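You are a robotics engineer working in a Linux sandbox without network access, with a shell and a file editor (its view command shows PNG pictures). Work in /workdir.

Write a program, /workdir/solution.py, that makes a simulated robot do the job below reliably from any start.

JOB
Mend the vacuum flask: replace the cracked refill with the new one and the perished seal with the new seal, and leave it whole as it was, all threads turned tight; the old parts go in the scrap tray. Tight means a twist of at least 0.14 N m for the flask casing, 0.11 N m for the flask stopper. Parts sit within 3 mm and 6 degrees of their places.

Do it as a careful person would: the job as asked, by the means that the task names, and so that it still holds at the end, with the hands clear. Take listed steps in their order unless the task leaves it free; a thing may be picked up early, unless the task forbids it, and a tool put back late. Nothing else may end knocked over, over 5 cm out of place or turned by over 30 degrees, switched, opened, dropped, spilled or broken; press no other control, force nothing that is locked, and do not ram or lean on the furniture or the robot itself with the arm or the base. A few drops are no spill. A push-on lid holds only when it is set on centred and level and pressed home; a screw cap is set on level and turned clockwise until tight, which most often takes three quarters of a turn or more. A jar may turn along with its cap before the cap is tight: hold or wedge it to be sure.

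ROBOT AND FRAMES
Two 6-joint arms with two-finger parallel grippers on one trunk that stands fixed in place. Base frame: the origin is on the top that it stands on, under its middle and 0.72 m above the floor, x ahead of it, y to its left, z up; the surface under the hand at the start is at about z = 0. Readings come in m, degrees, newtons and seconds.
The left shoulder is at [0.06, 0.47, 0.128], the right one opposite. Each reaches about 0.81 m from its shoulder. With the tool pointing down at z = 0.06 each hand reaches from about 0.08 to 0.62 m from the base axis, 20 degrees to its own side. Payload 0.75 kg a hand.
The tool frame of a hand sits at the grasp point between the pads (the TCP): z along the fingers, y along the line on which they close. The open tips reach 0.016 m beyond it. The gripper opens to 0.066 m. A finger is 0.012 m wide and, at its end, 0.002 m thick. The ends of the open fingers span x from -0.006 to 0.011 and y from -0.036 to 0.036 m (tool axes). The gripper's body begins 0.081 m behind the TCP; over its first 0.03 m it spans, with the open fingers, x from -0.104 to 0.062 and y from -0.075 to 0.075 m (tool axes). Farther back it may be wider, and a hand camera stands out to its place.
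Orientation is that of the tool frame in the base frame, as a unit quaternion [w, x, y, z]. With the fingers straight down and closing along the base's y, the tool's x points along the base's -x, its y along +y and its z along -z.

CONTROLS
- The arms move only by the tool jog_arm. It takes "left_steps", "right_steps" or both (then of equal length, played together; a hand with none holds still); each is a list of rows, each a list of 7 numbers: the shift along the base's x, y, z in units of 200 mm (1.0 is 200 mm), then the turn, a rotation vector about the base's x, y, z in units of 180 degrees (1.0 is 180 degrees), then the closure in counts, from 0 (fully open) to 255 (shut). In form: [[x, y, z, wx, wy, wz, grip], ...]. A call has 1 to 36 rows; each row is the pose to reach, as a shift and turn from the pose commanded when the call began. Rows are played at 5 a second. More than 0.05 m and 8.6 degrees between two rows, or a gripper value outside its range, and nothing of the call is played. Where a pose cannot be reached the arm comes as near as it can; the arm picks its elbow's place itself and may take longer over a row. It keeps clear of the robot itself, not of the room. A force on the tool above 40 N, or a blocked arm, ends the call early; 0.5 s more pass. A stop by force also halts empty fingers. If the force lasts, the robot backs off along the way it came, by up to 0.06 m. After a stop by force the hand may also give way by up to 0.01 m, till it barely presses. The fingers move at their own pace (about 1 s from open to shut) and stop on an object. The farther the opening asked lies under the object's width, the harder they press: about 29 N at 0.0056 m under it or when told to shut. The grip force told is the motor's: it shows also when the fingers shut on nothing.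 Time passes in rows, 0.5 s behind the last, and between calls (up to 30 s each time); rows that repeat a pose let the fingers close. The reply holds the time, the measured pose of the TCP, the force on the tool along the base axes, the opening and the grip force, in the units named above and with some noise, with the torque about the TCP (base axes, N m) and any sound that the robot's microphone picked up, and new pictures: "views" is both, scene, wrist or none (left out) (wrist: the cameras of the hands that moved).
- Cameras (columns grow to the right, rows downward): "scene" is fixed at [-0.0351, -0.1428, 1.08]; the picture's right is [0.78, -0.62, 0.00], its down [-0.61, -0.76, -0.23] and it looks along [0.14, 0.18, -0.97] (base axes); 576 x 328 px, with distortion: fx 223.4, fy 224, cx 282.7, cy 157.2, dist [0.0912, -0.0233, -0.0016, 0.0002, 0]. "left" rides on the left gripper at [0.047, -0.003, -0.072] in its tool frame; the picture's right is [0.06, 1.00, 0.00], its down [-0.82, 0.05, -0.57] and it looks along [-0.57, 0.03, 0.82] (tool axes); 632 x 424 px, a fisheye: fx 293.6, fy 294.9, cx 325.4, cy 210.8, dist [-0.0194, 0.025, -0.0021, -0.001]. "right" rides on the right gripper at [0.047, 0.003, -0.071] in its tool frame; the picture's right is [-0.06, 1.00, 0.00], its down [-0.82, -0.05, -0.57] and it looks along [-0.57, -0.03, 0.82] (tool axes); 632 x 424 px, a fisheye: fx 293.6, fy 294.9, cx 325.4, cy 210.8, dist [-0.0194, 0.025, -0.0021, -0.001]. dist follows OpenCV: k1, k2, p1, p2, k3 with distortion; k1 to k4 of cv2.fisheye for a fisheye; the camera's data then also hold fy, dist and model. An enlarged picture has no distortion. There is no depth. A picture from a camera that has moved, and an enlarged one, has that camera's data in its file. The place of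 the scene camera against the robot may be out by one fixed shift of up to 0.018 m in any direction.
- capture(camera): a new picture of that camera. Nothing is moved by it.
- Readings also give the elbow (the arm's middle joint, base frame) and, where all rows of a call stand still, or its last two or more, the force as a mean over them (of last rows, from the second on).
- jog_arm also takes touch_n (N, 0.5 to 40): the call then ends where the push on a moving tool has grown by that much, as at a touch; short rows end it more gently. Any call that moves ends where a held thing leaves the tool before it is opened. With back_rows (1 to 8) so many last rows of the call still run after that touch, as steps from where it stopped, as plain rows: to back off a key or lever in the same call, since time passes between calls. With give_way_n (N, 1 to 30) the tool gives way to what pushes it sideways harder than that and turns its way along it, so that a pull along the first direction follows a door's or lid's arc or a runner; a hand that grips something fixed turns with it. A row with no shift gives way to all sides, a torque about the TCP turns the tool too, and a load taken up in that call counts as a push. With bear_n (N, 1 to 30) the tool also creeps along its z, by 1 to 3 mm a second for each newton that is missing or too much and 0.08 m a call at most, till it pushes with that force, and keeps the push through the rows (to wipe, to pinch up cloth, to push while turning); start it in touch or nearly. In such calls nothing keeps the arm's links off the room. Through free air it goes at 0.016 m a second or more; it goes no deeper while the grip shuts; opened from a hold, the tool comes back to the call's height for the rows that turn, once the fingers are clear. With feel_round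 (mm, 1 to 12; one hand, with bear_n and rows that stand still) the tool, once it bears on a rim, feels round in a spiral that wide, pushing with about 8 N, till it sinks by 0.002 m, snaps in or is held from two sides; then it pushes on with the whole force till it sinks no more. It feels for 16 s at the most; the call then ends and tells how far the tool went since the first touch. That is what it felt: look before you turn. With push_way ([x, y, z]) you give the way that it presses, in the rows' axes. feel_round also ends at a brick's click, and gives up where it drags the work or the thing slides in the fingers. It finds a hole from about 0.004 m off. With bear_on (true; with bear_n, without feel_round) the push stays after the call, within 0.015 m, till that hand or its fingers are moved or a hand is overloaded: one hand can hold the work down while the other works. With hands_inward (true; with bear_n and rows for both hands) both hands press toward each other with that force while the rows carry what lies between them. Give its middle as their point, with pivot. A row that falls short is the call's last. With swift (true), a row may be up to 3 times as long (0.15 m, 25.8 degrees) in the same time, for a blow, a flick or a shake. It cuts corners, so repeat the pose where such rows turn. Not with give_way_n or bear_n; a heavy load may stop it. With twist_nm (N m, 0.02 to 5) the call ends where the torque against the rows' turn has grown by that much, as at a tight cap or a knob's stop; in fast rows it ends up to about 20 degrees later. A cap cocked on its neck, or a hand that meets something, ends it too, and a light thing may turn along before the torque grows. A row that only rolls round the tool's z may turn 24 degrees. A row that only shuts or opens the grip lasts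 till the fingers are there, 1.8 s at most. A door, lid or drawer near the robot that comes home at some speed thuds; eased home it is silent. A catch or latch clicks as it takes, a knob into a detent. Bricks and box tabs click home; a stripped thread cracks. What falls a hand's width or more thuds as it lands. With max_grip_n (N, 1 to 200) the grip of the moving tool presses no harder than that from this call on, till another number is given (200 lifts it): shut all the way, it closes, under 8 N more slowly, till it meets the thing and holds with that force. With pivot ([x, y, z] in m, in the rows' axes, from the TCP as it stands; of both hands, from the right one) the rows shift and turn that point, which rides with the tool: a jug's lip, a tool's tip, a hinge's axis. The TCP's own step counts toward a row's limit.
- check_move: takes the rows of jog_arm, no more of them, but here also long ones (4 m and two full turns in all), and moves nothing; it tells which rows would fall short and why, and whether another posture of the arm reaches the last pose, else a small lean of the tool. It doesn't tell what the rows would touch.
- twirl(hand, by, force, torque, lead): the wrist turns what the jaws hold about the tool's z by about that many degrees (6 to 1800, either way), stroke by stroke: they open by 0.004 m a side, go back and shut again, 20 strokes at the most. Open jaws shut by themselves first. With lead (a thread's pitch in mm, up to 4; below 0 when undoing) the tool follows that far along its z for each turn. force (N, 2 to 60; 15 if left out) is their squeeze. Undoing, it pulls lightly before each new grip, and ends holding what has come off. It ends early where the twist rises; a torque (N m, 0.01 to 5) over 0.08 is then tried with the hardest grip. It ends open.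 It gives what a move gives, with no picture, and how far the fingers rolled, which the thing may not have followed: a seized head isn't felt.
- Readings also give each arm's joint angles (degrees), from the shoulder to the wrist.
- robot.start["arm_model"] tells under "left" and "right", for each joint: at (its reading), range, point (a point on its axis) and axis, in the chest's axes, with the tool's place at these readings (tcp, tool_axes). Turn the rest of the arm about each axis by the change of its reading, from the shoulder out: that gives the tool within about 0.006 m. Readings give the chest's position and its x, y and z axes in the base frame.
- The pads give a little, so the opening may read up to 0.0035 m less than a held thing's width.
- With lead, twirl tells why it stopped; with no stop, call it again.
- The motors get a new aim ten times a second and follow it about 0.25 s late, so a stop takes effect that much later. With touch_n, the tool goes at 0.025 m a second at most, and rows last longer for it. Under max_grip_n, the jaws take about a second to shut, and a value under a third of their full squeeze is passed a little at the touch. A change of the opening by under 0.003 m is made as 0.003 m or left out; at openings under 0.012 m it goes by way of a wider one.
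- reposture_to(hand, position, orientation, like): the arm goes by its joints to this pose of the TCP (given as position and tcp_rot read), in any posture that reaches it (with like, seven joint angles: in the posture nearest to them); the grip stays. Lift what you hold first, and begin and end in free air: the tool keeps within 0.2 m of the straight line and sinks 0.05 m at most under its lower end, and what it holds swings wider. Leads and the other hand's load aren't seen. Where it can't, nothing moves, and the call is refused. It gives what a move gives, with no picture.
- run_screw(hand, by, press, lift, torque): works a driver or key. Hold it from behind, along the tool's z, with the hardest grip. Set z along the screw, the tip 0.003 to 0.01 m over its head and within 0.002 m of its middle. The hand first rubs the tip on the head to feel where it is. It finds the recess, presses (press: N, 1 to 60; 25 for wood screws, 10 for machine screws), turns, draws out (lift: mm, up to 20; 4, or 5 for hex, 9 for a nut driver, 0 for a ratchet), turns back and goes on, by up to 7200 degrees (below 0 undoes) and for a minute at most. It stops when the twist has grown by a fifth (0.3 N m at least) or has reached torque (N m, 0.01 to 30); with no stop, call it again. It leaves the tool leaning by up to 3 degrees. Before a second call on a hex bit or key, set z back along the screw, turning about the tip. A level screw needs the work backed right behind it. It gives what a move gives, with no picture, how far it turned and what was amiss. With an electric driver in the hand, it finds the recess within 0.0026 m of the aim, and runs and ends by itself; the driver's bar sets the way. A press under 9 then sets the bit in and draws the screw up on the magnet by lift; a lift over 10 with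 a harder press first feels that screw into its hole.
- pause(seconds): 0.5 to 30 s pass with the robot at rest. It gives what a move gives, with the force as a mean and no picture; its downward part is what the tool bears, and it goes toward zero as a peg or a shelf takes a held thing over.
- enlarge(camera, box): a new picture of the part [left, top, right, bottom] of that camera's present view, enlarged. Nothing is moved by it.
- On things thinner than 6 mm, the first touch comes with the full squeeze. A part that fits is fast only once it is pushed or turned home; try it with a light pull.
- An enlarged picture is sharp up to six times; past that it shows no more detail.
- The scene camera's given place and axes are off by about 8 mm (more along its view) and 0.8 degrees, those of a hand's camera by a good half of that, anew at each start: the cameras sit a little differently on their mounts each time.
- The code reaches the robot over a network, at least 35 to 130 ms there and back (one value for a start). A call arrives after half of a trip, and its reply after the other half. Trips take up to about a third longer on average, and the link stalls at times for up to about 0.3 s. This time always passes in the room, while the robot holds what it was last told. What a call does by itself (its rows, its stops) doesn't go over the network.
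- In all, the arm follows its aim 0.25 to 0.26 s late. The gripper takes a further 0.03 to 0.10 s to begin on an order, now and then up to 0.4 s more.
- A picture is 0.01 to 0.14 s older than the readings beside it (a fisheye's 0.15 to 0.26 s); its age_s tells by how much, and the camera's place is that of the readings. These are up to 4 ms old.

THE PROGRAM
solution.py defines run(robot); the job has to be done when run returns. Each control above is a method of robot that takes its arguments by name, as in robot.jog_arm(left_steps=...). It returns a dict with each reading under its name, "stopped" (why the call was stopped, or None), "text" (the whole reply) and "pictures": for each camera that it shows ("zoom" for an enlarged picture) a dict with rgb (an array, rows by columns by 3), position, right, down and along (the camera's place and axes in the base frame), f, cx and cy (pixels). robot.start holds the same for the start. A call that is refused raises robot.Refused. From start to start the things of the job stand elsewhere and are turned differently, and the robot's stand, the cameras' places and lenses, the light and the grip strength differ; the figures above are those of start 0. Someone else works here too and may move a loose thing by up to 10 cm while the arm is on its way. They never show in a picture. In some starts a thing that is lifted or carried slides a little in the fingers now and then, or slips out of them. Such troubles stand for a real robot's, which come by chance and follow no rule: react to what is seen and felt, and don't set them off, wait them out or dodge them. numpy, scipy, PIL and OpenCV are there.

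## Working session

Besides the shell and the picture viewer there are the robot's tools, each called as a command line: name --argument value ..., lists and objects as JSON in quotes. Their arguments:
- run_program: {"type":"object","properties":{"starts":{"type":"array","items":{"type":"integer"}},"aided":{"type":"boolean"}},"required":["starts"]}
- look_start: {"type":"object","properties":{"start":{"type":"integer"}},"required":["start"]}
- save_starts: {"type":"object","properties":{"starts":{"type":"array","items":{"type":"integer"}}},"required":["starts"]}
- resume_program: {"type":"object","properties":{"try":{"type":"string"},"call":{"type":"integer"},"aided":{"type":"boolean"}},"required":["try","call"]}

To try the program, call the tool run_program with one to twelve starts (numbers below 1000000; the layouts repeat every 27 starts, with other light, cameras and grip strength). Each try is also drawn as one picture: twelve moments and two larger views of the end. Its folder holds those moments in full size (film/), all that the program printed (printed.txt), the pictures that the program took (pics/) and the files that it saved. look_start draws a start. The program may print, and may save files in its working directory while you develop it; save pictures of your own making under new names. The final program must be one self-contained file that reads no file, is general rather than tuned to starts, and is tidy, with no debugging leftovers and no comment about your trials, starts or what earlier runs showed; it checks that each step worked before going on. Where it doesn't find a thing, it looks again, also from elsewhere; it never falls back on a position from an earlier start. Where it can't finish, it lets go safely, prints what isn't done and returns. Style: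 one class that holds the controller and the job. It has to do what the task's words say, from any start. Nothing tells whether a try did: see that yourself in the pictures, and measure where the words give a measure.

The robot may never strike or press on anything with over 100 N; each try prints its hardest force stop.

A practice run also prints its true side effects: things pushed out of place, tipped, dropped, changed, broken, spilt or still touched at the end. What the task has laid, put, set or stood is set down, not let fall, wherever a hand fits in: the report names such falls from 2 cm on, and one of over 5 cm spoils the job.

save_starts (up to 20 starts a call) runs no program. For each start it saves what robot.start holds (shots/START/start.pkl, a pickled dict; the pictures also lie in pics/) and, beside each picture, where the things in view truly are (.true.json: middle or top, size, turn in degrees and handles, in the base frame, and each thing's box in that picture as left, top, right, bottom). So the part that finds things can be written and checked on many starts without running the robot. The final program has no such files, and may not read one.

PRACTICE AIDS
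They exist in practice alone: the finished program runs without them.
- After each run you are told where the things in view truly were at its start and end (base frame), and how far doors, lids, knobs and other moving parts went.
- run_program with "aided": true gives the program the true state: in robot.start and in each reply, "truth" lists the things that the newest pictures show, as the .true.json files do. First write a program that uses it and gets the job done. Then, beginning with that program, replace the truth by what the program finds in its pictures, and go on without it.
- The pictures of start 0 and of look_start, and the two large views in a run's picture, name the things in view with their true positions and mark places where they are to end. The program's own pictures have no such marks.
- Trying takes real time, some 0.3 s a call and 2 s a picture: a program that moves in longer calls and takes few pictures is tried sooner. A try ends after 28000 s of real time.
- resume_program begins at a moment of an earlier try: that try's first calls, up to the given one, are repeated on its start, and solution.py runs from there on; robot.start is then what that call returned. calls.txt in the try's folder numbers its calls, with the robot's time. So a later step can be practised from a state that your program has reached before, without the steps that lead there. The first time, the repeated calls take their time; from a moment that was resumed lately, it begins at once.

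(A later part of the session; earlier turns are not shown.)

```bash
cd /workdir; cat src/a_head.py src/b_parts.py src/c_geom.py
```

```text
"""Mends the vacuum flask with two arms.

The hand on the side of the spare parts (the worker) handles things from above;
the hand on the side of the scrap tray (the holder) steadies the foot and takes
the old parts away. Things are found in the pictures of the hand cameras, and
each close look also refines a model of where the hands truly are.
"""
from itertools import groupby
from types import SimpleNamespace as Record

import cv2
import numpy as np
from scipy.optimize import least_squares
from scipy.spatial import ConvexHull
from scipy.spatial.distance import cdist
from scipy.spatial.transform import Rotation

UP = np.array([0.0, 0.0, 1.0])
OPEN, SHUT = 0, 255

# ---- The robot (metres; points of a hand are in its tool frame) ----

SHOULDER = {"left": np.array([0.06, 0.47, 0.128]), "right": np.array([0.06, -0.47, 0.128])}
JOINT_SIGN = {"left": np.array([-1, 1, 1, -1, 1, -1]), "right": np.ones(6)}
JOINT_LOW = np.radians([-170, -100, 38, -165, -100, -168])
JOINT_HIGH = np.radians([170, 66, 168, 165, 122, 168])
# How far a joint's command may lead it either way before friction lets it follow.
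JOINT_PLAY = np.radians([0.14, 0.38, 0.27, 0.16, 0.16, 0.12])
UPPER_ARM, ELBOW_KINK = np.hypot(0.3, 0.05955), np.arctan2(0.05955, 0.3)
FOREARM, WRIST_TO_TCP = 0.3, 0.1997
WIDEST = 0.066
FINGERTIPS = np.array([0.0025, 0.0, 0.016])
PINCH = np.array([0.001, 0.0, 0.016])
CAMERA_AT = {"left": np.array([0.0472, -0.0028, -0.0715]), "right": np.array([0.0472, 0.0028, -0.0715])}
CAMERA_AXES = {
    "left": np.array([[0.06, 0.9982, 0.0], [-0.8174, 0.0492, -0.574], [-0.573, 0.0344, 0.8188]]).T,
    "right": np.array([[-0.06, 0.9982, 0.0], [-0.8174, -0.0492, -0.574], [-0.573, -0.0344, 0.8188]]).T,
}
# Corners of a finger from its tip; the first five lie on the outline that the camera sees.
FINGER = 1e-3 * np.array([
    [14.05, 23.15, -46.7], [5, 1.6, 0], [5, 0, 0], [-5, 0, 0], [-21.9, 4.8, -46.5],
    [-5, 1.6, 0], [33, 31, -58], [33, 6, -58], [-31, 31, -58], [-31, 5, -58], [33, 31, -85], [-31, 5, -85]])
# Balls (x, y, z, radius) that cover one finger, and the rest of the hand.
FINGER_BALLS = 1e-3 * np.array([
    [2.5, 2, 10, 6], [3, 6, -4, 11], [4, 11, -24, 18], [-12, 17, -45, 18], [20, 17, -45, 18], [0, 17, -68, 22]])
HAND_BALLS = 1e-3 * np.array([
    [0, -55, -88, 26], [0, -20, -88, 26], [0, 20, -88, 26], [0, 55, -88, 26], [53, 0, -85, 17],
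    [-80, 0, -120, 36], [-45, 0, -120, 25], [0, 0, -120, 38], [0, 0, -160, 38], [0, 0, -200, 42]])
POST_RADIUS, POST_HEIGHT = 0.055, 0.08
SHAFT_FOOT, SHAFT_WAY, SHAFT_RADIUS = np.array([0.0, 0.0, 0.06]), np.array([-0.287, 0.0, 0.958]), 0.03
# Usual size of an arm's errors: six joint offsets, a shift of its base, a turn of its camera.
ERROR_SIZE = np.r_[np.radians([1.5, 0.8, 0.8, 3, 3, 2]), [0.004] * 3, np.radians([0.5] * 3)]

ERROR_DRIFT = np.r_[np.radians([0.1, 0.15, 0.15, 0.35, 0.35, 0.35]), [0.0004] * 3, np.radians([0.02] * 3)]

# ---- The parts ----


def round_part(profile, rims, flanks=(), marks=(), grip=0.0, squeeze=200, by_wall=False):
    """A turned part, measured from the middle of its base.

    profile: its outer (radius, height) from the base up; rims: (radius, height) of its visible edges;
    flanks: (radius, from, to) of its straight sides; marks: (tone, height, ring, other ring), where
    the first ring of radii has more of that tone than the other one when it is seen from above.
    It is taken from above at the height grip: across its body or, as a seal stays round so, by its wall.
    """
    radius = max(radius for radius, _ in profile)
    return Record(profile=profile, rims=rims, flanks=flanks, marks=marks, radius=radius, height=profile[-1][1],
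                  grip=grip, squeeze=squeeze, aside=np.array([0, 0.0155, 0.005]) * by_wall,
                  gape=0.022 if by_wall else WIDEST, stand_back=0.03 if profile[-1][0] > 0.03 else 0.0,
                  widths=(0.0015, 0.014) if by_wall else (2 * radius - 0.005, 2 * radius + 0.002))


def ring_seal(colour):
    marks = [(colour, 0.012, (0.013, 0.019), other) for other in ((0, 0.009), (0.023, 0.03))]
    return round_part([(0.0205, 0), (0.0205, 0.012)], [(0.0205, 0), (0.0203, 0.0118), (0.0115, 0.012)],
                      marks=marks, grip=0.012, squeeze=15, by_wall=True)


NEW_SEAL, OLD_SEAL = ring_seal("pale"), ring_seal("red")
REFILL = round_part(
    [(0.0235, 0), (0.0235, 0.116), (0.0145, 0.131), (0.0145, 0.1405), (0.0155, 0.141), (0.0155, 0.145)],
    [(0.0233, 0.005), (0.0233, 0.1155), (0.0156, 0.1443), (0.0122, 0.144)], [(0.0232, 0.005, 0.113)],
    [("light", 0.145, (0.012, 0.016), (0, 0.01)), ("light", 0.145, (0.018, 0.03), (0, 0.01))], grip=0.09, squeeze=20)
# The casing keeps its stopper and its cup on throughout.
CASING = round_part(
    [(0.031, 0), (0.031, 0.179)],
    [(0.031, 0.0003), (0.031, 0.07), (0.031, 0.1), (0.031, 0.131), (0.0307, 0.1787)], [(0.031, 0.001, 0.176)],
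    [("red", 0.006, (0, 0.031), (0.045, 0.06)), ("pale", 0.179, (0, 0.03), (0.04, 0.055))], grip=0.111)

# The flask at each stage: whole, without its casing, without the seal as well, and its foot alone.
FLASK = round_part(
    [(0.031, 0), (0.031, 0.203)],
    [(0.0312, 0.0005), (0.031, 0.024), (0.031, 0.094), (0.031, 0.124), (0.031, 0.155), (0.0307, 0.2027)],
    [(0.0312, 0.001, 0.023), (0.031, 0.025, 0.2)],
    [("red", 0.03, (0, 0.031), (0.045, 0.06)), ("pale", 0.203, (0, 0.03), (0.04, 0.055))], grip=0.135)
BODY = [(0.031, 0), (0.031, 0.024), (0.0265, 0.0245), (0.0265, 0.036), (0.0235, 0.0365), (0.0235, 0.128), (0.0145, 0.143)]
SEALED = round_part(
    BODY + [(0.0145, 0.149), (0.0205, 0.1495), (0.0205, 0.161)],
    [(0.0306, 0.024), (0.0235, 0.1275), (0.0205, 0.149), (0.0203, 0.1608), (0.0115, 0.161)], [(0.0235, 0.04, 0.126)],
    [("light", 0.161, ring, (0, 0.01)) for ring in ((0.013, 0.019), (0.022, 0.03))], grip=0.161, by_wall=True)
UNSEALED = round_part(
    BODY + [(0.0145, 0.1525), (0.0155, 0.153), (0.0155, 0.157)],
    [(0.0233, 0.1275), (0.0156, 0.1563), (0.0122, 0.156)], [(0.0232, 0.04, 0.125)],
    [("light", 0.157, ring, (0, 0.01)) for ring in ((0.012, 0.016), (0.018, 0.03))], grip=0.157, by_wall=True)
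FOOT = round_part(
    [(0.029, 0), (0.031, 0.002), (0.031, 0.024), (0.0269, 0.0245), (0.0269, 0.036)],
    [(0.029, 0.0002), (0.0306, 0.024), (0.0261, 0.0357), (0.0245, 0.036)], [(0.0311, 0.003, 0.022), (0.0269, 0.025, 0.034)],
    [("light", 0.024, (0.04, 0.055), (0, 0.029))], grip=0.01)
# Heights over the base of the foot.
SOCKET_FLOOR, THREAD_START, SEAL_SEAT = 0.012, 0.03, 0.149

THINGS = [("flask", FLASK), ("casing", CASING), ("new refill", REFILL), ("new seal", NEW_SEAL),
          ("cracked refill", REFILL), ("perished seal", OLD_SEAL)]
TRAY_SIZE, TRAY_RIM, TRAY_FLOOR = np.array([0.23, 0.15]), 0.03, 0.004

# ---- The room ----

MAP_CORNER, MAP_CELL, MAP_SHAPE = np.array([-0.35, -0.65]), 0.0025, (380, 520)
CLUTTER_HEIGHT, SAFE_HEIGHT = 0.27, 0.32
# Where the left hand looks from (x, y, bearing, dip); the right hand's stations mirror these.
STATIONS = [(0.14, 0.11, -90, 72), (0.14, 0.15, -90, 90), (0.05, 0.24, -20, 95), (0.14, 0.27, -90, 90),
            (0.28, 0.22, 0, 88), (0.22, 0.4, -90, 90)]
MORE_STATIONS = [(0.1, 0.33, -60, 90), (0.2, 0.13, -40, 90), (0.3, 0.35, -130, 90), (0.12, 0.2, -130, 85)]

# ---- The job ----

HOVER, LIFTED = 0.015, 0.29
ANY_DIP = (90, 75, 60, 50)
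MOVING_RISK = 0.7
# How the holder takes a part of the flask from the side.
FOOT_HOLD = Record(shape=FOOT, base=0.0, height=0.013, dip=30, past=0.004)
REFILL_HOLD = Record(shape=REFILL, base=SOCKET_FLOOR, height=0.08, dip=10, past=0.004)
# Degrees that the casing turns with each grip, and the twist (N m) at which it is taken to be home.
STROKE, HOME_TWIST = 70, 0.38

# ---- Geometry ----

def unit(vector):
    vector = np.asarray(vector, float)
    return vector / (np.linalg.norm(vector, axis=-1, keepdims=True) + 1e-12)


def turned(rotation_vector):
    return Rotation.from_rotvec(rotation_vector).as_matrix()


def turn_between(start, end):
    """The rotation vector, in base axes, that takes one attitude to the other."""
    return Rotation.from_matrix(end @ start.T).as_rotvec()


def about(axis, angle):
    """Rotation matrices about axis number 0, 1 or 2, for any array of angles."""
    angle = np.asarray(angle, float)
    i, j = (axis + 1) % 3, (axis + 2) % 3
    matrix = np.zeros(angle.shape + (3, 3))
    matrix[..., axis, axis] = 1
    matrix[..., i, i] = matrix[..., j, j] = np.cos(angle)
    matrix[..., j, i], matrix[..., i, j] = np.sin(angle), -np.sin(angle)
    return matrix


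def attitude(bearing, dip=90):
    """The tool's axes with the fingers toward a bearing and so many degrees below the level."""
    return about(2, np.radians(bearing)) @ about(1, np.radians(90 + np.asarray(dip, float)))


def toward(bearing):
    return about(2, np.radians(bearing))[..., 0]


def bearing_of(vector):
    return np.degrees(np.arctan2(vector[..., 1], vector[..., 0]))


def across(axis):
    """Two unit vectors at right angles to an axis and to each other."""
    first = unit(np.cross(axis, [1, 0, 0] if abs(axis[0]) < 0.9 else [0, 1, 0]))
    return first, np.cross(axis, first)


def grid(xs, ys, z=0.0):
    x, y = np.meshgrid(xs, ys, indexing="ij")
    return np.stack([x, y, np.full(x.shape, float(z))], -1)


def gap_to_prism(sideways, points, height):
    """The distance of points from an upright prism, given their distance from it in plan."""
    above = points[..., 2] - height
    return np.hypot(np.maximum(sideways, 0), np.maximum(above, 0)) + np.minimum(np.maximum(sideways, above), 0)


def gap_to_cylinder(points, middle, radius, height):
    return gap_to_prism(np.linalg.norm(points[..., :2] - middle[:2], axis=-1) - radius, points, height)


def risk_of(gap):
    """How unwelcome a clearance is: nothing from 3 cm on, 1 at 1 cm."""
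    return (np.maximum(0.03 - gap, 0) / 0.02) ** 3


def apart(one, other):
    """The distance between places in plan."""
    return np.linalg.norm((one - other)[..., :2], axis=-1)


def closure_for(width):
    return round(SHUT * (1 - width / WIDEST))


def forward(side, joints):
    """The TCP, the tool's axes, the elbow and the wrist at these joint angles."""
    q = np.moveaxis(joints * JOINT_SIGN[side], -1, 0)
    swing = about(2, q[0])
    elbow = SHOULDER[side] + (swing @ about(1, q[1] + ELBOW_KINK))[..., 2] * UPPER_ARM
    forearm = swing @ about(1, q[1] + q[2])
    wrist = elbow + forearm[..., 2] * FOREARM
    axes = forearm @ about(2, q[3]) @ about(1, q[4]) @ about(2, q[5])
    return wrist + axes[..., 2] * WRIST_TO_TCP, axes, elbow, wrist


def inverse(side, tcp, axes, forearm_roll=0.0):
    """Joint angles for a pose, with the forearm's roll nearest to the given one; NaN out of reach."""
    wrist = tcp - axes[..., 2] * WRIST_TO_TCP - SHOULDER[side]
    swing = np.arctan2(wrist[..., 1], wrist[..., 0])
    cosine = ((wrist ** 2).sum(-1) - UPPER_ARM ** 2 - FOREARM ** 2) / (2 * UPPER_ARM * FOREARM)
    bend = np.arccos(np.where(np.abs(cosine) <= 1, cosine, np.nan))
    lean = (np.arctan2(np.hypot(wrist[..., 0], wrist[..., 1]), wrist[..., 2])
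            - np.arctan2(FOREARM * np.sin(bend), UPPER_ARM + FOREARM * np.cos(bend)))
    m = np.swapaxes(about(2, swing) @ about(1, lean + bend), -1, -2) @ axes
    roll = forearm_roll * JOINT_SIGN[side][3]
    s = np.where(m[..., 0, 2] * np.cos(roll) + m[..., 1, 2] * np.sin(roll) >= 0, 1, -1)
    return JOINT_SIGN[side] * np.stack([
        swing, lean - ELBOW_KINK, bend + ELBOW_KINK, np.arctan2(s * m[..., 1, 2], s * m[..., 0, 2]),
        s * np.arccos(np.clip(m[..., 2, 2], -1, 1)), np.arctan2(s * m[..., 2, 1], -s * m[..., 2, 0])], -1)


# ---- Pictures ----

def make_view(picture):
    """A picture with its lens; the camera's place and axes are filled in by whoever knows them."""
    return Record(rgb=picture["rgb"], focal=np.array([picture["f"], picture.get("fy", picture["f"])]),
                  centre=np.array([picture["cx"], picture["cy"]]),
                  fisheye=picture["dist"] if picture.get("model") == "fisheye" else None,
                  eye=None, axes=None, screens=[])


def project(view, points):
    local = (points - view.eye) @ view.axes
    if view.fisheye is None:
        return local[..., :2] / np.maximum(local[..., 2:], 1e-4) * view.focal + view.centre
    off_axis = np.linalg.norm(local[..., :2], axis=-1, keepdims=True) + 1e-12
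    angle = np.arctan2(off_axis, local[..., 2:])
    bent = angle * np.polyval([*view.fisheye[3::-1], 1], np.minimum(angle, 1.5) ** 2)
    return local[..., :2] / off_axis * bent * view.focal + view.centre


def in_sight(view, points):
    """Which points lie in the picture and are not behind the hand's own fingers."""
    pixels, rays = project(view, points), points - view.eye
    seen = ((pixels > 3) & (pixels < np.array(view.rgb.shape[1::-1]) - 4)).all(-1)
    seen &= unit(rays) @ view.axes[:, 2] > 0.5
    for faces in view.screens:
        rate = rays @ faces[:, :3].T + 1e-12
        crossing = -(faces[:, :3] @ view.eye + faces[:, 3]) / rate
        seen &= np.where(rate < 0, crossing, 0).max(-1) > np.where(rate > 0, crossing, 1).min(-1).clip(max=1)
    return seen


def sample(image, pixels):
    pixels = pixels.astype(np.float32)
    return cv2.remap(image, pixels[..., 0], pixels[..., 1], cv2.INTER_LINEAR, borderMode=cv2.BORDER_REPLICATE)


def smoothed(rgb, blur):
    return cv2.GaussianBlur(np.sqrt(rgb.astype(np.float32) / 255), (0, 0), blur)


def edge_frames(view, points, tangents):
    """The pixels of points on edges, with the directions across and along the edges."""
    pixels = project(view, points)
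    along = unit(project(view, points + 1e-4 * tangents) - pixels)
    return pixels, along[:, ::-1] * [-1, 1], along


def nearest_edges(image, pixels, normals, along, reach):
    """The way along each normal to the likeliest edge, and that edge's contrast."""
    steps = np.arange(-reach - 1, reach + 1.01, 0.5)
    line = pixels[:, None] + steps[:, None] * normals[:, None]
    profile = sum(sample(image, line + k * along[:, None]) for k in range(-2, 3)) / 5
    slope, steps = np.linalg.norm(profile[:, 4:] - profile[:, :-4], axis=-1), steps[2:-2]
    before, here, after = slope[:, :-2], slope[:, 1:-1], slope[:, 2:]
    merit = np.minimum(here, 0.12 + 0.1 * here) * np.exp(-0.5 * (steps[1:-1] / (0.7 * reach)) ** 2)
    merit *= (here >= before) & (here > after)
    best = np.arange(len(pixels)), merit.argmax(1)
    shift = 0.5 * (before - after)[best] / np.minimum((before - 2 * here + after)[best], -1e-9)
    return steps[1:-1][best[1]] + 0.5 * np.clip(shift, -1, 1), np.where(merit[best] > 0, here[best], 0)


def outline(view, shape, base, axis, count=64):
    """Points and tangents of the rims and flanks of a round part, where the camera can see them."""
    u, v = across(axis)
    eye = view.eye - base
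    facing = np.arctan2(eye @ v, eye @ u)
    angles = facing + (np.arange(count) + 0.5) * 2 * np.pi / count
    spokes = np.outer(np.cos(angles), u) + np.outer(np.sin(angles), v)
    points = [radius * spokes + z * axis for radius, z in shape.rims]
    tangents = [np.cross(axis, spokes)] * len(points)
    for radius, low, high in shape.flanks:
        heights = np.arange(low + 0.001, high, 0.002)
        half = np.arccos(min(1.0, radius / np.hypot(eye @ u, eye @ v)))
        for angle in (facing - half, facing + half) if half > 0.3 else ():
            points.append(radius * (np.cos(angle) * u + np.sin(angle) * v) + np.outer(heights, axis))
            tangents.append(np.tile(axis, (len(heights), 1)))
    points, tangents = np.vstack(points), np.vstack(tangents)
    way = np.r_[np.arange(0.001, 0.02, 0.001), np.arange(0.02, 0.22, 0.002)]
    rays = points[:, None] + unit(eye - points)[:, None] * way[:, None]
    z = rays @ axis
    radii, heights = np.array(shape.profile).T
    inside = np.hypot(rays @ u, rays @ v) < np.interp(z, heights, radii) - 0.0005
    covered = (inside & (z > heights[0] + 0.0005) & (z < heights[-1] - 0.0005)).any(1)
    seen = ~covered & in_sight(view, points + base)
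    return points[seen] + base, tangents[seen]


def match_roughly(view, shape, base, axis, doubt):
    """Tries many poses round a guess and narrows down on the one whose outline lies on edges."""
    random, image = np.random.default_rng(0), smoothed(view.rgb, 1.5)
    points, tangents = outline(view, shape, base, axis, 40)
    if len(points) < 10:
        return base, axis
    normals, top, root = edge_frames(view, points, tangents)[1], base + axis * shape.height, np.linalg.cholesky(doubt)
    pixel_spread = view.focal[0] * np.sqrt(np.diag(doubt)[:3].max()) / np.linalg.norm(top - view.eye)
    best = np.zeros((1, 6))
    for width, share in ((12, 1.2), (7, 0.6), (4, 0.3), (2.5, 0.12)):
        step = normals * max(1.5, min(width, 0.6 * share * pixel_spread))
        tries = best[random.integers(len(best), size=900)] + random.normal(size=(900, 6)) * share
        tries[:len(best)] = best
        moves = tries @ root.T
        pixels = project(view, points + moves[:, None, :3] + np.cross(moves[:, None, 3:], points - top))
        contrast = np.linalg.norm(sample(image, pixels + step) - sample(image, pixels - step), axis=-1)
        best = tries[np.argsort(0.001 * (tries ** 2).sum(1) - np.minimum(contrast, 0.2).mean(1))[:12]]
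    move = root @ best[0]
    axis = turned(move[3:]) @ axis
    return top + move[:3] - axis * shape.height, axis


def match(view, shape, base, axis, doubt):
    """Fits a round part to a picture, from a guess of its base and axis.

    The doubt of the guess, and that of the result, is a covariance of the part's top
    and of a small turn about it. The share tells how much of the outline lies on edges.
    """
    base, axis = match_roughly(view, shape, base, axis, doubt)
    image, damping = smoothed(view.rgb, 0.8), np.linalg.inv(doubt)
    for reach in (6, 4, 3, 2, 2):
        points, tangents = outline(view, shape, base, axis)
        if len(points) < 20:
            return Record(base=base, axis=axis, share=0.0)
        pixels, normals, along = edge_frames(view, points, tangents)
        miss, contrast = nearest_edges(image, pixels, normals, along, reach)
        top, found = base + axis * shape.height, contrast > 0.025
        slide = np.stack([((project(view, points + 1e-5 * e) - pixels) * normals).sum(1) for e in np.eye(3)], 1) / 1e-5
        effect, step = np.hstack([slide, np.cross(points - top, slide)]), np.zeros(6)
        for _ in range(6):
            weight = found / (1 + ((miss - effect @ step) / max(0.6, reach / 4)) ** 2)
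            knowledge = effect.T @ (effect * weight[:, None]) / 4
            step = np.linalg.solve(knowledge + damping, effect.T @ (miss * weight) / 4)
        axis = turned(step[3:]) @ axis
        base = top + step[:3] - axis * shape.height
    ray = top - view.eye
    depth = ray * (0.00015 + 0.2 * np.linalg.norm(ray) / view.focal[0]) / shape.radius
    doubt = np.linalg.inv(knowledge + 0.01 * damping) + loosely(0.0002, 0.17)
    doubt[:3, :3] += np.outer(depth, depth)
    slack = np.maximum(1.2, 0.0003 * np.linalg.norm(slide, axis=1))
    share = float((found & (np.abs(miss - effect @ step) < slack)).mean())
    return Record(base=base, axis=axis, top=base + axis * shape.height, share=share, doubt=doubt)


def loosely(metres, degrees):
    """The doubt of a pose that is known to about so much."""
    return np.diag([metres] * 3 + [np.radians(degrees)] * 3) ** 2


def find_fingertips(view, opening):
    """The point between the fingertips as a view in tool axes shows it, and how well the fingers fit."""
    points, tangents = [], []
    for side in (-1, 1):
        corners = (FINGER + [0, opening / 2, 0]) * [1, side, 1]
        for start, end, shares in ((1, 0, np.linspace(0.03, 0.5, 12)), (2, 3, np.linspace(0.12, 0.88, 8)),
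                                   (3, 4, np.linspace(0.03, 0.7, 14))):
            edge = corners[end] - corners[start]
            points.append(corners[start] + np.outer(shares, edge))
            tangents.append(np.tile(unit(edge) * side * (-1 if start == 1 else 1), (len(shares), 1)))
    points, tangents = np.vstack(points), np.vstack(tangents)
    image, zoom = smoothed(view.rgb, 0.8), view.focal[0] / 293
    tries = FINGERTIPS + 1.2e-3 * (np.indices((31, 31, 31)).reshape(3, -1).T - 15)
    step = 2 * zoom * edge_frames(view, points + FINGERTIPS, tangents)[1]
    pixels, grey = project(view, points + tries[:, None]), image.mean(-1)
    merit = np.clip(sample(grey, pixels + step) - sample(grey, pixels - step), -0.1, 0.15).mean(1)

    def placed(x, corners=points):
        return (corners + 1e-3 * x[:3] - view.eye) @ turned([0.01 * x[3], 0, 0.01 * x[4]]) + view.eye

    def misses(x):
        return np.r_[((project(view, placed(x)) - edges) * normals).sum(1)[contrast > 0.04], 0.5 * x[3:]]

    x = np.r_[1e3 * tries[merit.argmax()], 0, 0]
    for reach in (4, 2.5, 2):
        pixels, normals, along = edge_frames(view, placed(x), tangents)
        miss, contrast = nearest_edges(image, pixels, normals, along, reach * zoom)
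        edges = pixels + miss[:, None] * normals
        x = least_squares(misses, x, loss="cauchy", f_scale=0.5).x
    return placed(x, np.zeros(3)), (np.abs(misses(x)[:-2]) < 0.7).sum() / len(points)
```

```bash
cd /workdir; cat src/d_map.py; sed -n 1,260p src/e_ctrl.py
```

```text
# ---- Maps of the table ----

def map_points(height=0.0):
    return grid(*(MAP_CORNER[i] + MAP_CELL * np.arange(MAP_SHAPE[i]) for i in (0, 1)), height)


def on_map(values, points):
    cells = np.rint(np.nan_to_num(points[..., :2] - MAP_CORNER) / MAP_CELL).astype(int)
    cells = np.clip(cells, 0, np.array(MAP_SHAPE) - 1)
    return values[cells[..., 0], cells[..., 1]]


def ring_kernel(inner, outer):
    steps = np.arange(-int(outer / MAP_CELL) - 1, int(outer / MAP_CELL) + 2) * MAP_CELL
    radius = np.hypot(steps, steps[:, None])
    weights = np.clip(np.minimum(radius - inner if inner else 1, outer - radius) / MAP_CELL + 0.5, 0, 1)
    return (weights / weights.sum()).astype(np.float32)


def ring_mean(values, inner, outer):
    return cv2.filter2D(values.astype(np.float32), -1, ring_kernel(inner, outer))


def tone(view, name):
    """One quality of each pixel, judged against the colour of the table."""
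    relative = np.log((cv2.GaussianBlur(view.rgb.astype(np.float32), (0, 0), 0.7) + 4) / (view.hand.table_colour + 4))
    light = relative.mean(-1)
    if name == "table":
        red, green, blue = np.moveaxis(cv2.GaussianBlur(relative - light[..., None], (0, 0), 1.5), -1, 0)
        alike = (blue - red > -0.12) & (np.abs(green) < 0.07) & (light > -0.75) & (light < 0.35)
        return cv2.erode(alike.astype(np.float32), np.ones((3, 3)))
    return {"light": np.clip(light, -1, 0), "pale": np.clip(2 * relative[..., 0], 0, 1),
            "red": np.clip(2 * (relative[..., 0] - relative[..., 1] - 0.5), 0, 1)}[name].astype(np.float32)


def from_above(view, name, height):
    """A tone of the view laid out on the map at some height, and where the view shows that well."""
    points = map_points(height)
    seen = unit(view.eye - points)[..., 2] > (0.25 if name == "red" or height > 0.15 else 0.48)
    seen[seen] = in_sight(view, points[seen])
    return sample(tone(view, name), project(view, points)) * seen, seen


def likeness(views, shape):
    """For each place on the map, how much the views agree that such a part stands there."""
    votes, counts = np.zeros((2, len(shape.marks)) + MAP_SHAPE)
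    for view in views:
        layers = {key: from_above(view, *key) for key in {mark[:2] for mark in shape.marks}}
        for k, (name, height, *rings) in enumerate(shape.marks):
            values, seen = layers[name, height]
            shown = [ring_mean(seen, *ring) for ring in rings]
            more, less = (ring_mean(values, *ring) / (share + 1e-6) for ring, share in zip(rings, shown))
            usable = np.minimum(*shown) > 0.6
            votes[k] += usable * np.clip(more - less, -0.1, 0.6)
            counts[k] += usable
    return (votes / (counts + 2)).min(0)


def peaks(values, count):
    """The places of the highest few hills on a map, the highest first."""
    values, points = values.copy(), map_points()
    for _ in range(count):
        cell = np.unravel_index(values.argmax(), MAP_SHAPE)
        yield points[cell], values[cell]
        values[np.linalg.norm(points - points[cell], axis=-1) < 0.05] = -1


def gap_to_tray(tray, points):
    """The distance of points from the tray's rim in plan; below zero inside it."""
    local = np.abs((points - tray.place) @ about(2, np.radians(tray.bearing)))[..., :2] - TRAY_SIZE / 2
    return np.linalg.norm(np.maximum(local, 0), axis=-1) + np.minimum(local.max(-1), 0)


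def find_tray(views, allowed):
    """The rectangle of the tray's size whose rim is dark against the table round it and its own floor."""
    layers, seen = np.swapaxes([from_above(view, "light", TRAY_RIM - 0.004) for view in views], 0, 1)
    light = (layers.sum(0) / (seen.sum(0) + 0.3)).astype(np.float32)
    steps = np.arange(-64, 65) * MAP_CELL
    offsets, best = grid(steps, steps), Record(merit=-1)
    for bearing in range(-90, 90, 3):
        gap = gap_to_tray(Record(place=np.zeros(3), bearing=bearing), offsets)
        local = offsets @ about(2, np.radians(bearing))
        sides = np.argmax(np.concatenate([local[..., :2], -local[..., :2]], -1) - np.tile(TRAY_SIZE / 2, 2), -1)
        rim, outside, inside = np.abs(gap + 0.003) < 0.004, np.abs(gap - 0.014) < 0.007, np.abs(gap + 0.025) < 0.008
        contrasts = []
        for side in range(4):
            zones = [zone & (sides == side) for zone in (rim, outside, inside)]
            kernel = sum(weight * zone / zone.sum() for weight, zone in zip((-1, 0.6, 0.4), zones))
            contrasts.append(cv2.filter2D(light, -1, kernel.astype(np.float32)))
        merit = (np.mean(contrasts, 0) + np.min(contrasts, 0)) / 2 * allowed
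        if merit.max() > best.merit:
            best = Record(place=next(peaks(merit, 1))[0], bearing=bearing, merit=merit.max())
    return best


class FlaskMender:
    """The controller of both arms, and the job."""

    def __init__(self, robot):
        self.robot = robot
        self.reading = dict(robot.start)
        # What is believed of both arms' errors and of the things' places, and the covariance of that.
        self.belief = np.zeros(24)
        self.doubt = np.diag(np.tile(ERROR_SIZE, 2) ** 2)
        self.belief, self.doubt = np.pad(self.belief, (0, 3 * len(THINGS))), np.pad(self.doubt, (0, 3 * len(THINGS)))
        self.hands = []
        for first, side in ((0, "left"), (12, "right")):
            self.hands.append(Record(
                side=side, slots=np.arange(first, first + 12), errors=self.belief[first:first + 12],
                tips_seen=(FINGERTIPS - CAMERA_AT[side]) @ CAMERA_AXES[side], lens=robot.start["pictures"][side],
                closure=OPEN, load=None, table_colour=None, last_look=np.zeros(6), slack=np.zeros(6)))
        self.things = []
        for first, (name, shape) in zip(range(24, len(self.belief), 3), THINGS):
            self.things.append(Record(name=name, shape=shape, slots=np.arange(first, first + 3),
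                                      place=self.belief[first:first + 3], standing=False))
        self.flask, self.casing, self.refill, self.seal, self.old_refill, self.old_seal = self.things
        self.overviews = []
        self.worker = self.holder = self.work = None
        self.tray = self.bare = self.clutter = self.off_table = None

    # ---- Readings and the model of the arms ----

    def call(self, control, **arguments):
        reply = getattr(self.robot, control)(**arguments)
        self.reading.update(reply)
        return reply

    @staticmethod
    def require(condition, complaint):
        if not condition:
            raise RuntimeError(complaint)

    def opening(self, hand):
        return self.reading[hand.side + "_opening"]

    def read_pose(self, hand):
        w, x, y, z = self.reading[hand.side + "_tcp_rot"]
        return np.array(self.reading[hand.side + "_position"]), Rotation.from_quat([x, y, z, w]).as_matrix()

    def joints(self, hand):
        """The joint angles as read, sharpened by the finer reading of the tool's pose."""
        told = np.radians(np.delete(self.reading[hand.side + "_joint angles"], 2))
        sharp = inverse(hand.side, *self.read_pose(hand), told[3])
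        return sharp if np.abs(sharp - told).max() < 0.03 else told

    def pose(self, hand, joints=None, errors=None):
        """Where the pinch point truly is, and the tool's true axes."""
        joints = self.joints(hand) if joints is None else joints
        errors = hand.errors if errors is None else errors
        tcp, axes = forward(hand.side, joints + errors[:6])[:2]
        return tcp + errors[6:9] + axes @ PINCH, axes

    def solve(self, hand, point, axes):
        """The joint readings that truly put the pinch point there; NaN where the arm can't."""
        joints = inverse(hand.side, point - axes @ PINCH - hand.errors[6:9], axes) - hand.errors[:6]
        within = ((joints > JOINT_LOW) & (joints < JOINT_HIGH)).all(-1, keepdims=True)
        return np.where(within, joints, np.nan)

    def camera(self, hand, joints, errors=None):
        errors = hand.errors if errors is None else errors
        point, axes = self.pose(hand, joints, errors)
        camera_axes = axes @ turned(errors[9:]) @ CAMERA_AXES[hand.side]
        return point + axes @ (FINGERTIPS - PINCH) - camera_axes @ hand.tips_seen, camera_axes

    def load_pose(self, hand):
        """The base and the axis of what the hand holds."""
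        point, axes = self.pose(hand)
        return point + axes @ hand.load.base, axes @ hand.load.axis

    def fresh_view(self, hand, picture):
        view = make_view(picture)
        view.hand, view.joints, view.opening, view.load = hand, self.joints(hand), self.opening(hand), hand.load
        return self.place_view(view)

    def place_view(self, view):
        """Gives a view the true place of its camera, and of the fingers, the load and the post in front of it."""
        hand = view.hand
        view.eye, view.axes = self.camera(hand, view.joints)
        point, axes = self.pose(hand, view.joints)
        corners = FINGER + FINGERTIPS - PINCH + [0, view.opening / 2, 0]
        shaft = SHAFT_FOOT + grid([-0.03, 0.03], [-0.03, 0.03]).reshape(-1, 1, 3) + np.outer([0.04, 0.6], SHAFT_WAY)
        solids = [point + (corners * [1, side, 1]) @ axes.T for side in (-1, 1)] + [shaft.reshape(-1, 3)]
        if view.load:
            ring = view.load.base + view.load.shape.radius * toward(np.arange(0, 360, 30))[:, :2] @ across(view.load.axis)
            solids.append(point + np.vstack([ring, ring + view.load.axis * view.load.shape.height]) @ axes.T)
        view.screens = [ConvexHull(solid).equations - [0, 0, 0, 0.0005] for solid in solids]
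        return view

    # ---- Plain moves ----

    def play(self, hand, poses, closure=None, **options):
        """Sets the fingers and takes the tool through poses (as read), one to a row; true if a twist ended that."""
        tcp, axes = self.read_pose(hand)
        if closure is not None:
            hand.closure, poses = closure, [(tcp, axes), *poses]
        postures = inverse(hand.side, *map(np.array, zip((tcp, axes), *poses)), self.joints(hand)[3])
        for change in np.nan_to_num(np.diff(postures, axis=0)):
            hand.slack = np.clip(hand.slack + change, -JOINT_PLAY, JOINT_PLAY)
        for first in range(0, len(poses), 36):
            part = poses[first:first + 36]
            rows = [[*((p - tcp) / 0.2).tolist(), *(turn_between(axes, a) / np.pi).tolist(), hand.closure] for p, a in part]
            stopped = self.call("jog_arm", **{hand.side + "_steps": rows}, views="none", **options)["stopped"]
            if stopped:
                self.require("torque grew" in stopped, stopped)
                return True
            tcp, axes = part[-1]
        return False

    def nudge(self, hand, shift, turn=(0, 0, 0), step=0.02):
        """Shifts and turns the tool along a straight line; returns both as one vector."""
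        tcp, axes = self.read_pose(hand)
        shift, turn = np.array(shift, float), np.array(turn, float)
        count = int(max(np.linalg.norm(shift) / step, np.linalg.norm(turn) / 0.12)) + 1
        self.play(hand, [(tcp + shift * k / count, turned(turn * k / count) @ axes) for k in range(1, count + 1)])
        return np.r_[shift, turn]

    def glide(self, hand, point, axes, step=0.02):
        """Heads straight for a true pose. A joint that turns back is asked for its play on top."""
        now = self.joints(hand)
        change = inverse(hand.side, point - axes @ PINCH - hand.errors[6:9], axes, now[3]) - hand.errors[:6] - now
        self.require(np.isfinite(change).all(), f"the {hand.side} hand can't reach its aim")
        change += (np.sign(change) * JOINT_PLAY - hand.slack) * np.minimum(1, np.abs(change) / np.radians(0.15)) ** 2
        (tcp, start), (aim, end) = forward(hand.side, now)[:2], forward(hand.side, now + change)[:2]
        return self.nudge(hand, aim - tcp, turn_between(start, end), step)

    def settle(self, hand, point, axes, within=0.001):
        """Goes to a true pose nearby and works off what the soft joints leave over."""
        for _ in range(6):
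            now, now_axes = self.pose(hand)
            if np.linalg.norm((point - now) * [1, 1, 0.6]) < within and np.linalg.norm(turn_between(now_axes, axes)) < 6 * within + 0.003:
                return
            self.glide(hand, point, axes)

    def go_straight(self, hand, point, axes, within=0.001, step=0.02):
        """A straight way in short stretches, each of which corrects the last one's drift."""
        start = self.pose(hand)[0]
        count = int(np.linalg.norm(point - start) / step) + 1
        for k in range(1, count + 1):
            self.glide(hand, start + (point - start) * k / count, axes, step / 3)
        self.settle(hand, point, axes, within)

    def rise(self, hand, height):
        """Takes the pinch straight up to a height, unless it is there already."""
        point, axes = self.pose(hand)
        if point[2] < height - 0.004:
            self.go_straight(hand, np.r_[point[:2], height], axes, 0.004, 0.03)

    def push_down(self, hand, point, axes, force=4, step=0.003):
        """Lowers the pinch toward a point; true if it bears on something with that force first. It then eases off."""
        free, stalls, strain = 3.0, 0, np.zeros(6)
        while self.pose(hand)[0][2] > point[2] + 0.0005:
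            height = self.pose(hand)[0][2]
            strain += self.glide(hand, np.r_[point[:2], height - step], axes)
            push = self.reading[hand.side + "_ft_force"][2]
            if height - self.pose(hand)[0][2] > step / 2 and push < free + 4:
                free, stalls, strain = push, 0, np.zeros(6)
                continue
            stalls += 1
            if stalls > 1 and (push - free > force or push > 33 or stalls > 4 + force / 2):
                self.nudge(hand, -0.8 * strain[:3], -0.8 * strain[3:], 0.005)
                return True
        return False

    def grip(self, hand, width, force=200):
        """Opens the fingers to a width or, with none, shuts them on what is between them."""
        self.play(hand, [self.read_pose(hand)], closure_for(width), max_grip_n=force)

    def roll(self, hand, degrees, **options):
        """Grips hard and turns the last joint alone, anticlockwise above zero; true if a twist ended that."""
        tcp, axes = self.read_pose(hand)
        angles = np.radians(np.r_[np.linspace(0, degrees, int(abs(degrees) / 6) + 2)[1:], degrees])
        return self.play(hand, [(tcp, axes @ about(2, -angle)) for angle in angles], SHUT, max_grip_n=200, **options)

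    # ---- Keeping clear ----

    def balls(self, hand, joints, load=None):
        """Balls (x, y, z, radius) that cover the hand, its load and, last of all, nine for the arm."""
        tcp, axes, elbow, wrist = forward(hand.side, joints + hand.errors[:6])
        finger = FINGER_BALLS + [0, WIDEST / 2, 0, 0]
        local = np.vstack([finger, finger * [1, -1, 1, 1], HAND_BALLS] + ([] if load is None else [load.balls]))
        middles = [tcp[..., None, :] + np.einsum("...ij,kj->...ki", axes, local[:, :3])]
        for start, end, shares in ((wrist, elbow, [0.15, 0.3, 0.45, 0.6, 0.8]), (elbow, SHOULDER[hand.side], [0, 0.2, 0.4, 0.6])):
            middles.append(start[..., None, :] + (end - start)[..., None, :] * np.array(shares)[:, None])
        middles = np.concatenate(middles, -2) + hand.errors[6:9]
        radii = np.r_[local[:, 3], [0.04] * 5, [0.055] * 4]
        return np.concatenate([middles, np.broadcast_to(radii[:, None], middles.shape[:-1] + (1,))], -1)

    def room_at(self, points, ignore=(), clutter=True):
        """The distance of points from the post, the tray, the job's things and whatever else stands there."""
        gaps = [gap_to_cylinder(points, SHAFT_FOOT, POST_RADIUS, POST_HEIGHT),
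                np.linalg.norm(np.cross(points - SHAFT_FOOT, SHAFT_WAY), axis=-1) - SHAFT_RADIUS]
        gaps += [gap_to_cylinder(points, thing.place, thing.shape.radius, thing.place[2] + thing.shape.height)
                 for thing in self.things if thing.standing and thing.name not in [other.name for other in ignore]]
        if self.tray is not None:
            gaps.append(gap_to_prism(gap_to_tray(self.tray, points), points, TRAY_RIM))
        if self.clutter is not None and clutter:
            gaps.append(gap_to_prism(on_map(self.clutter, points), points, CLUTTER_HEIGHT))
        return np.min(gaps, 0)

    def clearance(self, hand, joints, ignore=(), load=None, others=None, table=False):
        """The least gap round the arm in each of these postures; -1 for one that it can't take.

        others are the balls of the other arm; left out, that arm counts where it now is.
        """
        balls = self.balls(hand, joints, load)
        middles, radii = balls[..., :3], balls[..., 3]
        gaps = self.room_at(middles, ignore)
        for side, shoulder in SHOULDER.items():
            part = slice(0, -9 if side == hand.side else None)
            for radius, height in ((0.105, 0.02), (0.062, 0.17)):
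                gaps[..., part] = np.minimum(gaps[..., part], gap_to_cylinder(middles[..., part, :], shoulder, radius, height))
        other = self.hands[hand is self.hands[0]]
        others = self.balls(other, self.joints(other), other.load) if others is None else others
        if len(others):
            gaps_between = cdist(np.nan_to_num(middles).reshape(-1, 3), others[:, :3]) - others[:, 3]
            gaps = np.minimum(gaps, gaps_between.min(1).reshape(gaps.shape))
        if table:
            gaps = np.minimum(gaps, middles[..., 2] + 0.016)
        return np.nan_to_num((gaps - radii).min(-1), nan=-1.0)

    def plan_route(self, hand, goal, ignore=()):
        """Corners (joint angles) of a short, low way to the goal that keeps well clear of everything."""
        start = self.joints(hand)
        ends, end_axes = self.pose(hand, np.array([start, goal]))
        middle, middle_axes = self.pose(hand, (start + goal) / 2)
        detours = grid(*[[0, -0.06, 0.06, -0.13, 0.13]] * 2).reshape(-1, 3)
        routes = []
        for level in (0, 0.05, 0.1, 0.15, 0.19, 0.23, 0.27, 0.3, 0.33):
            raised = np.vstack([ends, middle + detours])
            raised[:, 2] = np.maximum(raised[:, 2], level)
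            corners = self.solve(hand, raised, np.concatenate([end_axes, [middle_axes] * len(detours)]))
            corners[:2] = np.where(np.isnan(corners[:2]), [start, goal], corners[:2])
            routes += [[start, corners[0], via, corners[1], goal]
                       for via in [corners[:2].mean(0), *corners[2:]] if not np.isnan(via).any()]
        routes = np.array(routes)
        legs = np.diff(routes, axis=1)
        postures = routes[:, :-1, None] + legs[:, :, None] * np.linspace(0.05, 1, 12)[:, None]
        gaps = self.clearance(hand, postures, ignore, hand.load, table=True)
        lengths = np.linalg.norm(legs * [1, 1, 1, 0.5, 0.5, 0.2], axis=-1)
        tight = 8 * risk_of(gaps)
        cost = lengths.sum(1) + (tight.mean(2) * (lengths + 0.1)).sum(1) + 0.3 * tight.max((1, 2))
        heights = self.pose(hand, routes[:, 1:4])[0][..., 2].mean(1)
        # A load travels low, where a slip does least harm; an empty hand passes over whatever may have been moved.
        cost += 8 * heights if hand.load else 60 * np.maximum(0.23 - heights, 0) * max(0, np.linalg.norm((ends[1] - ends[0])[:2]) - 0.06)
        best = cost.argmin()
        return routes[best], gaps[best].min()

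    def travel(self, hand, point, axes, ignore=()):
        """Takes the hand through free air to a true pose."""
        goal = self.solve(hand, point, axes)
        self.require(np.isfinite(goal).all(), f"the {hand.side} hand can't reach its aim")
        corners = self.plan_route(hand, goal, ignore)[0]
        pace = 0.02 if hand.load else 0.04
```

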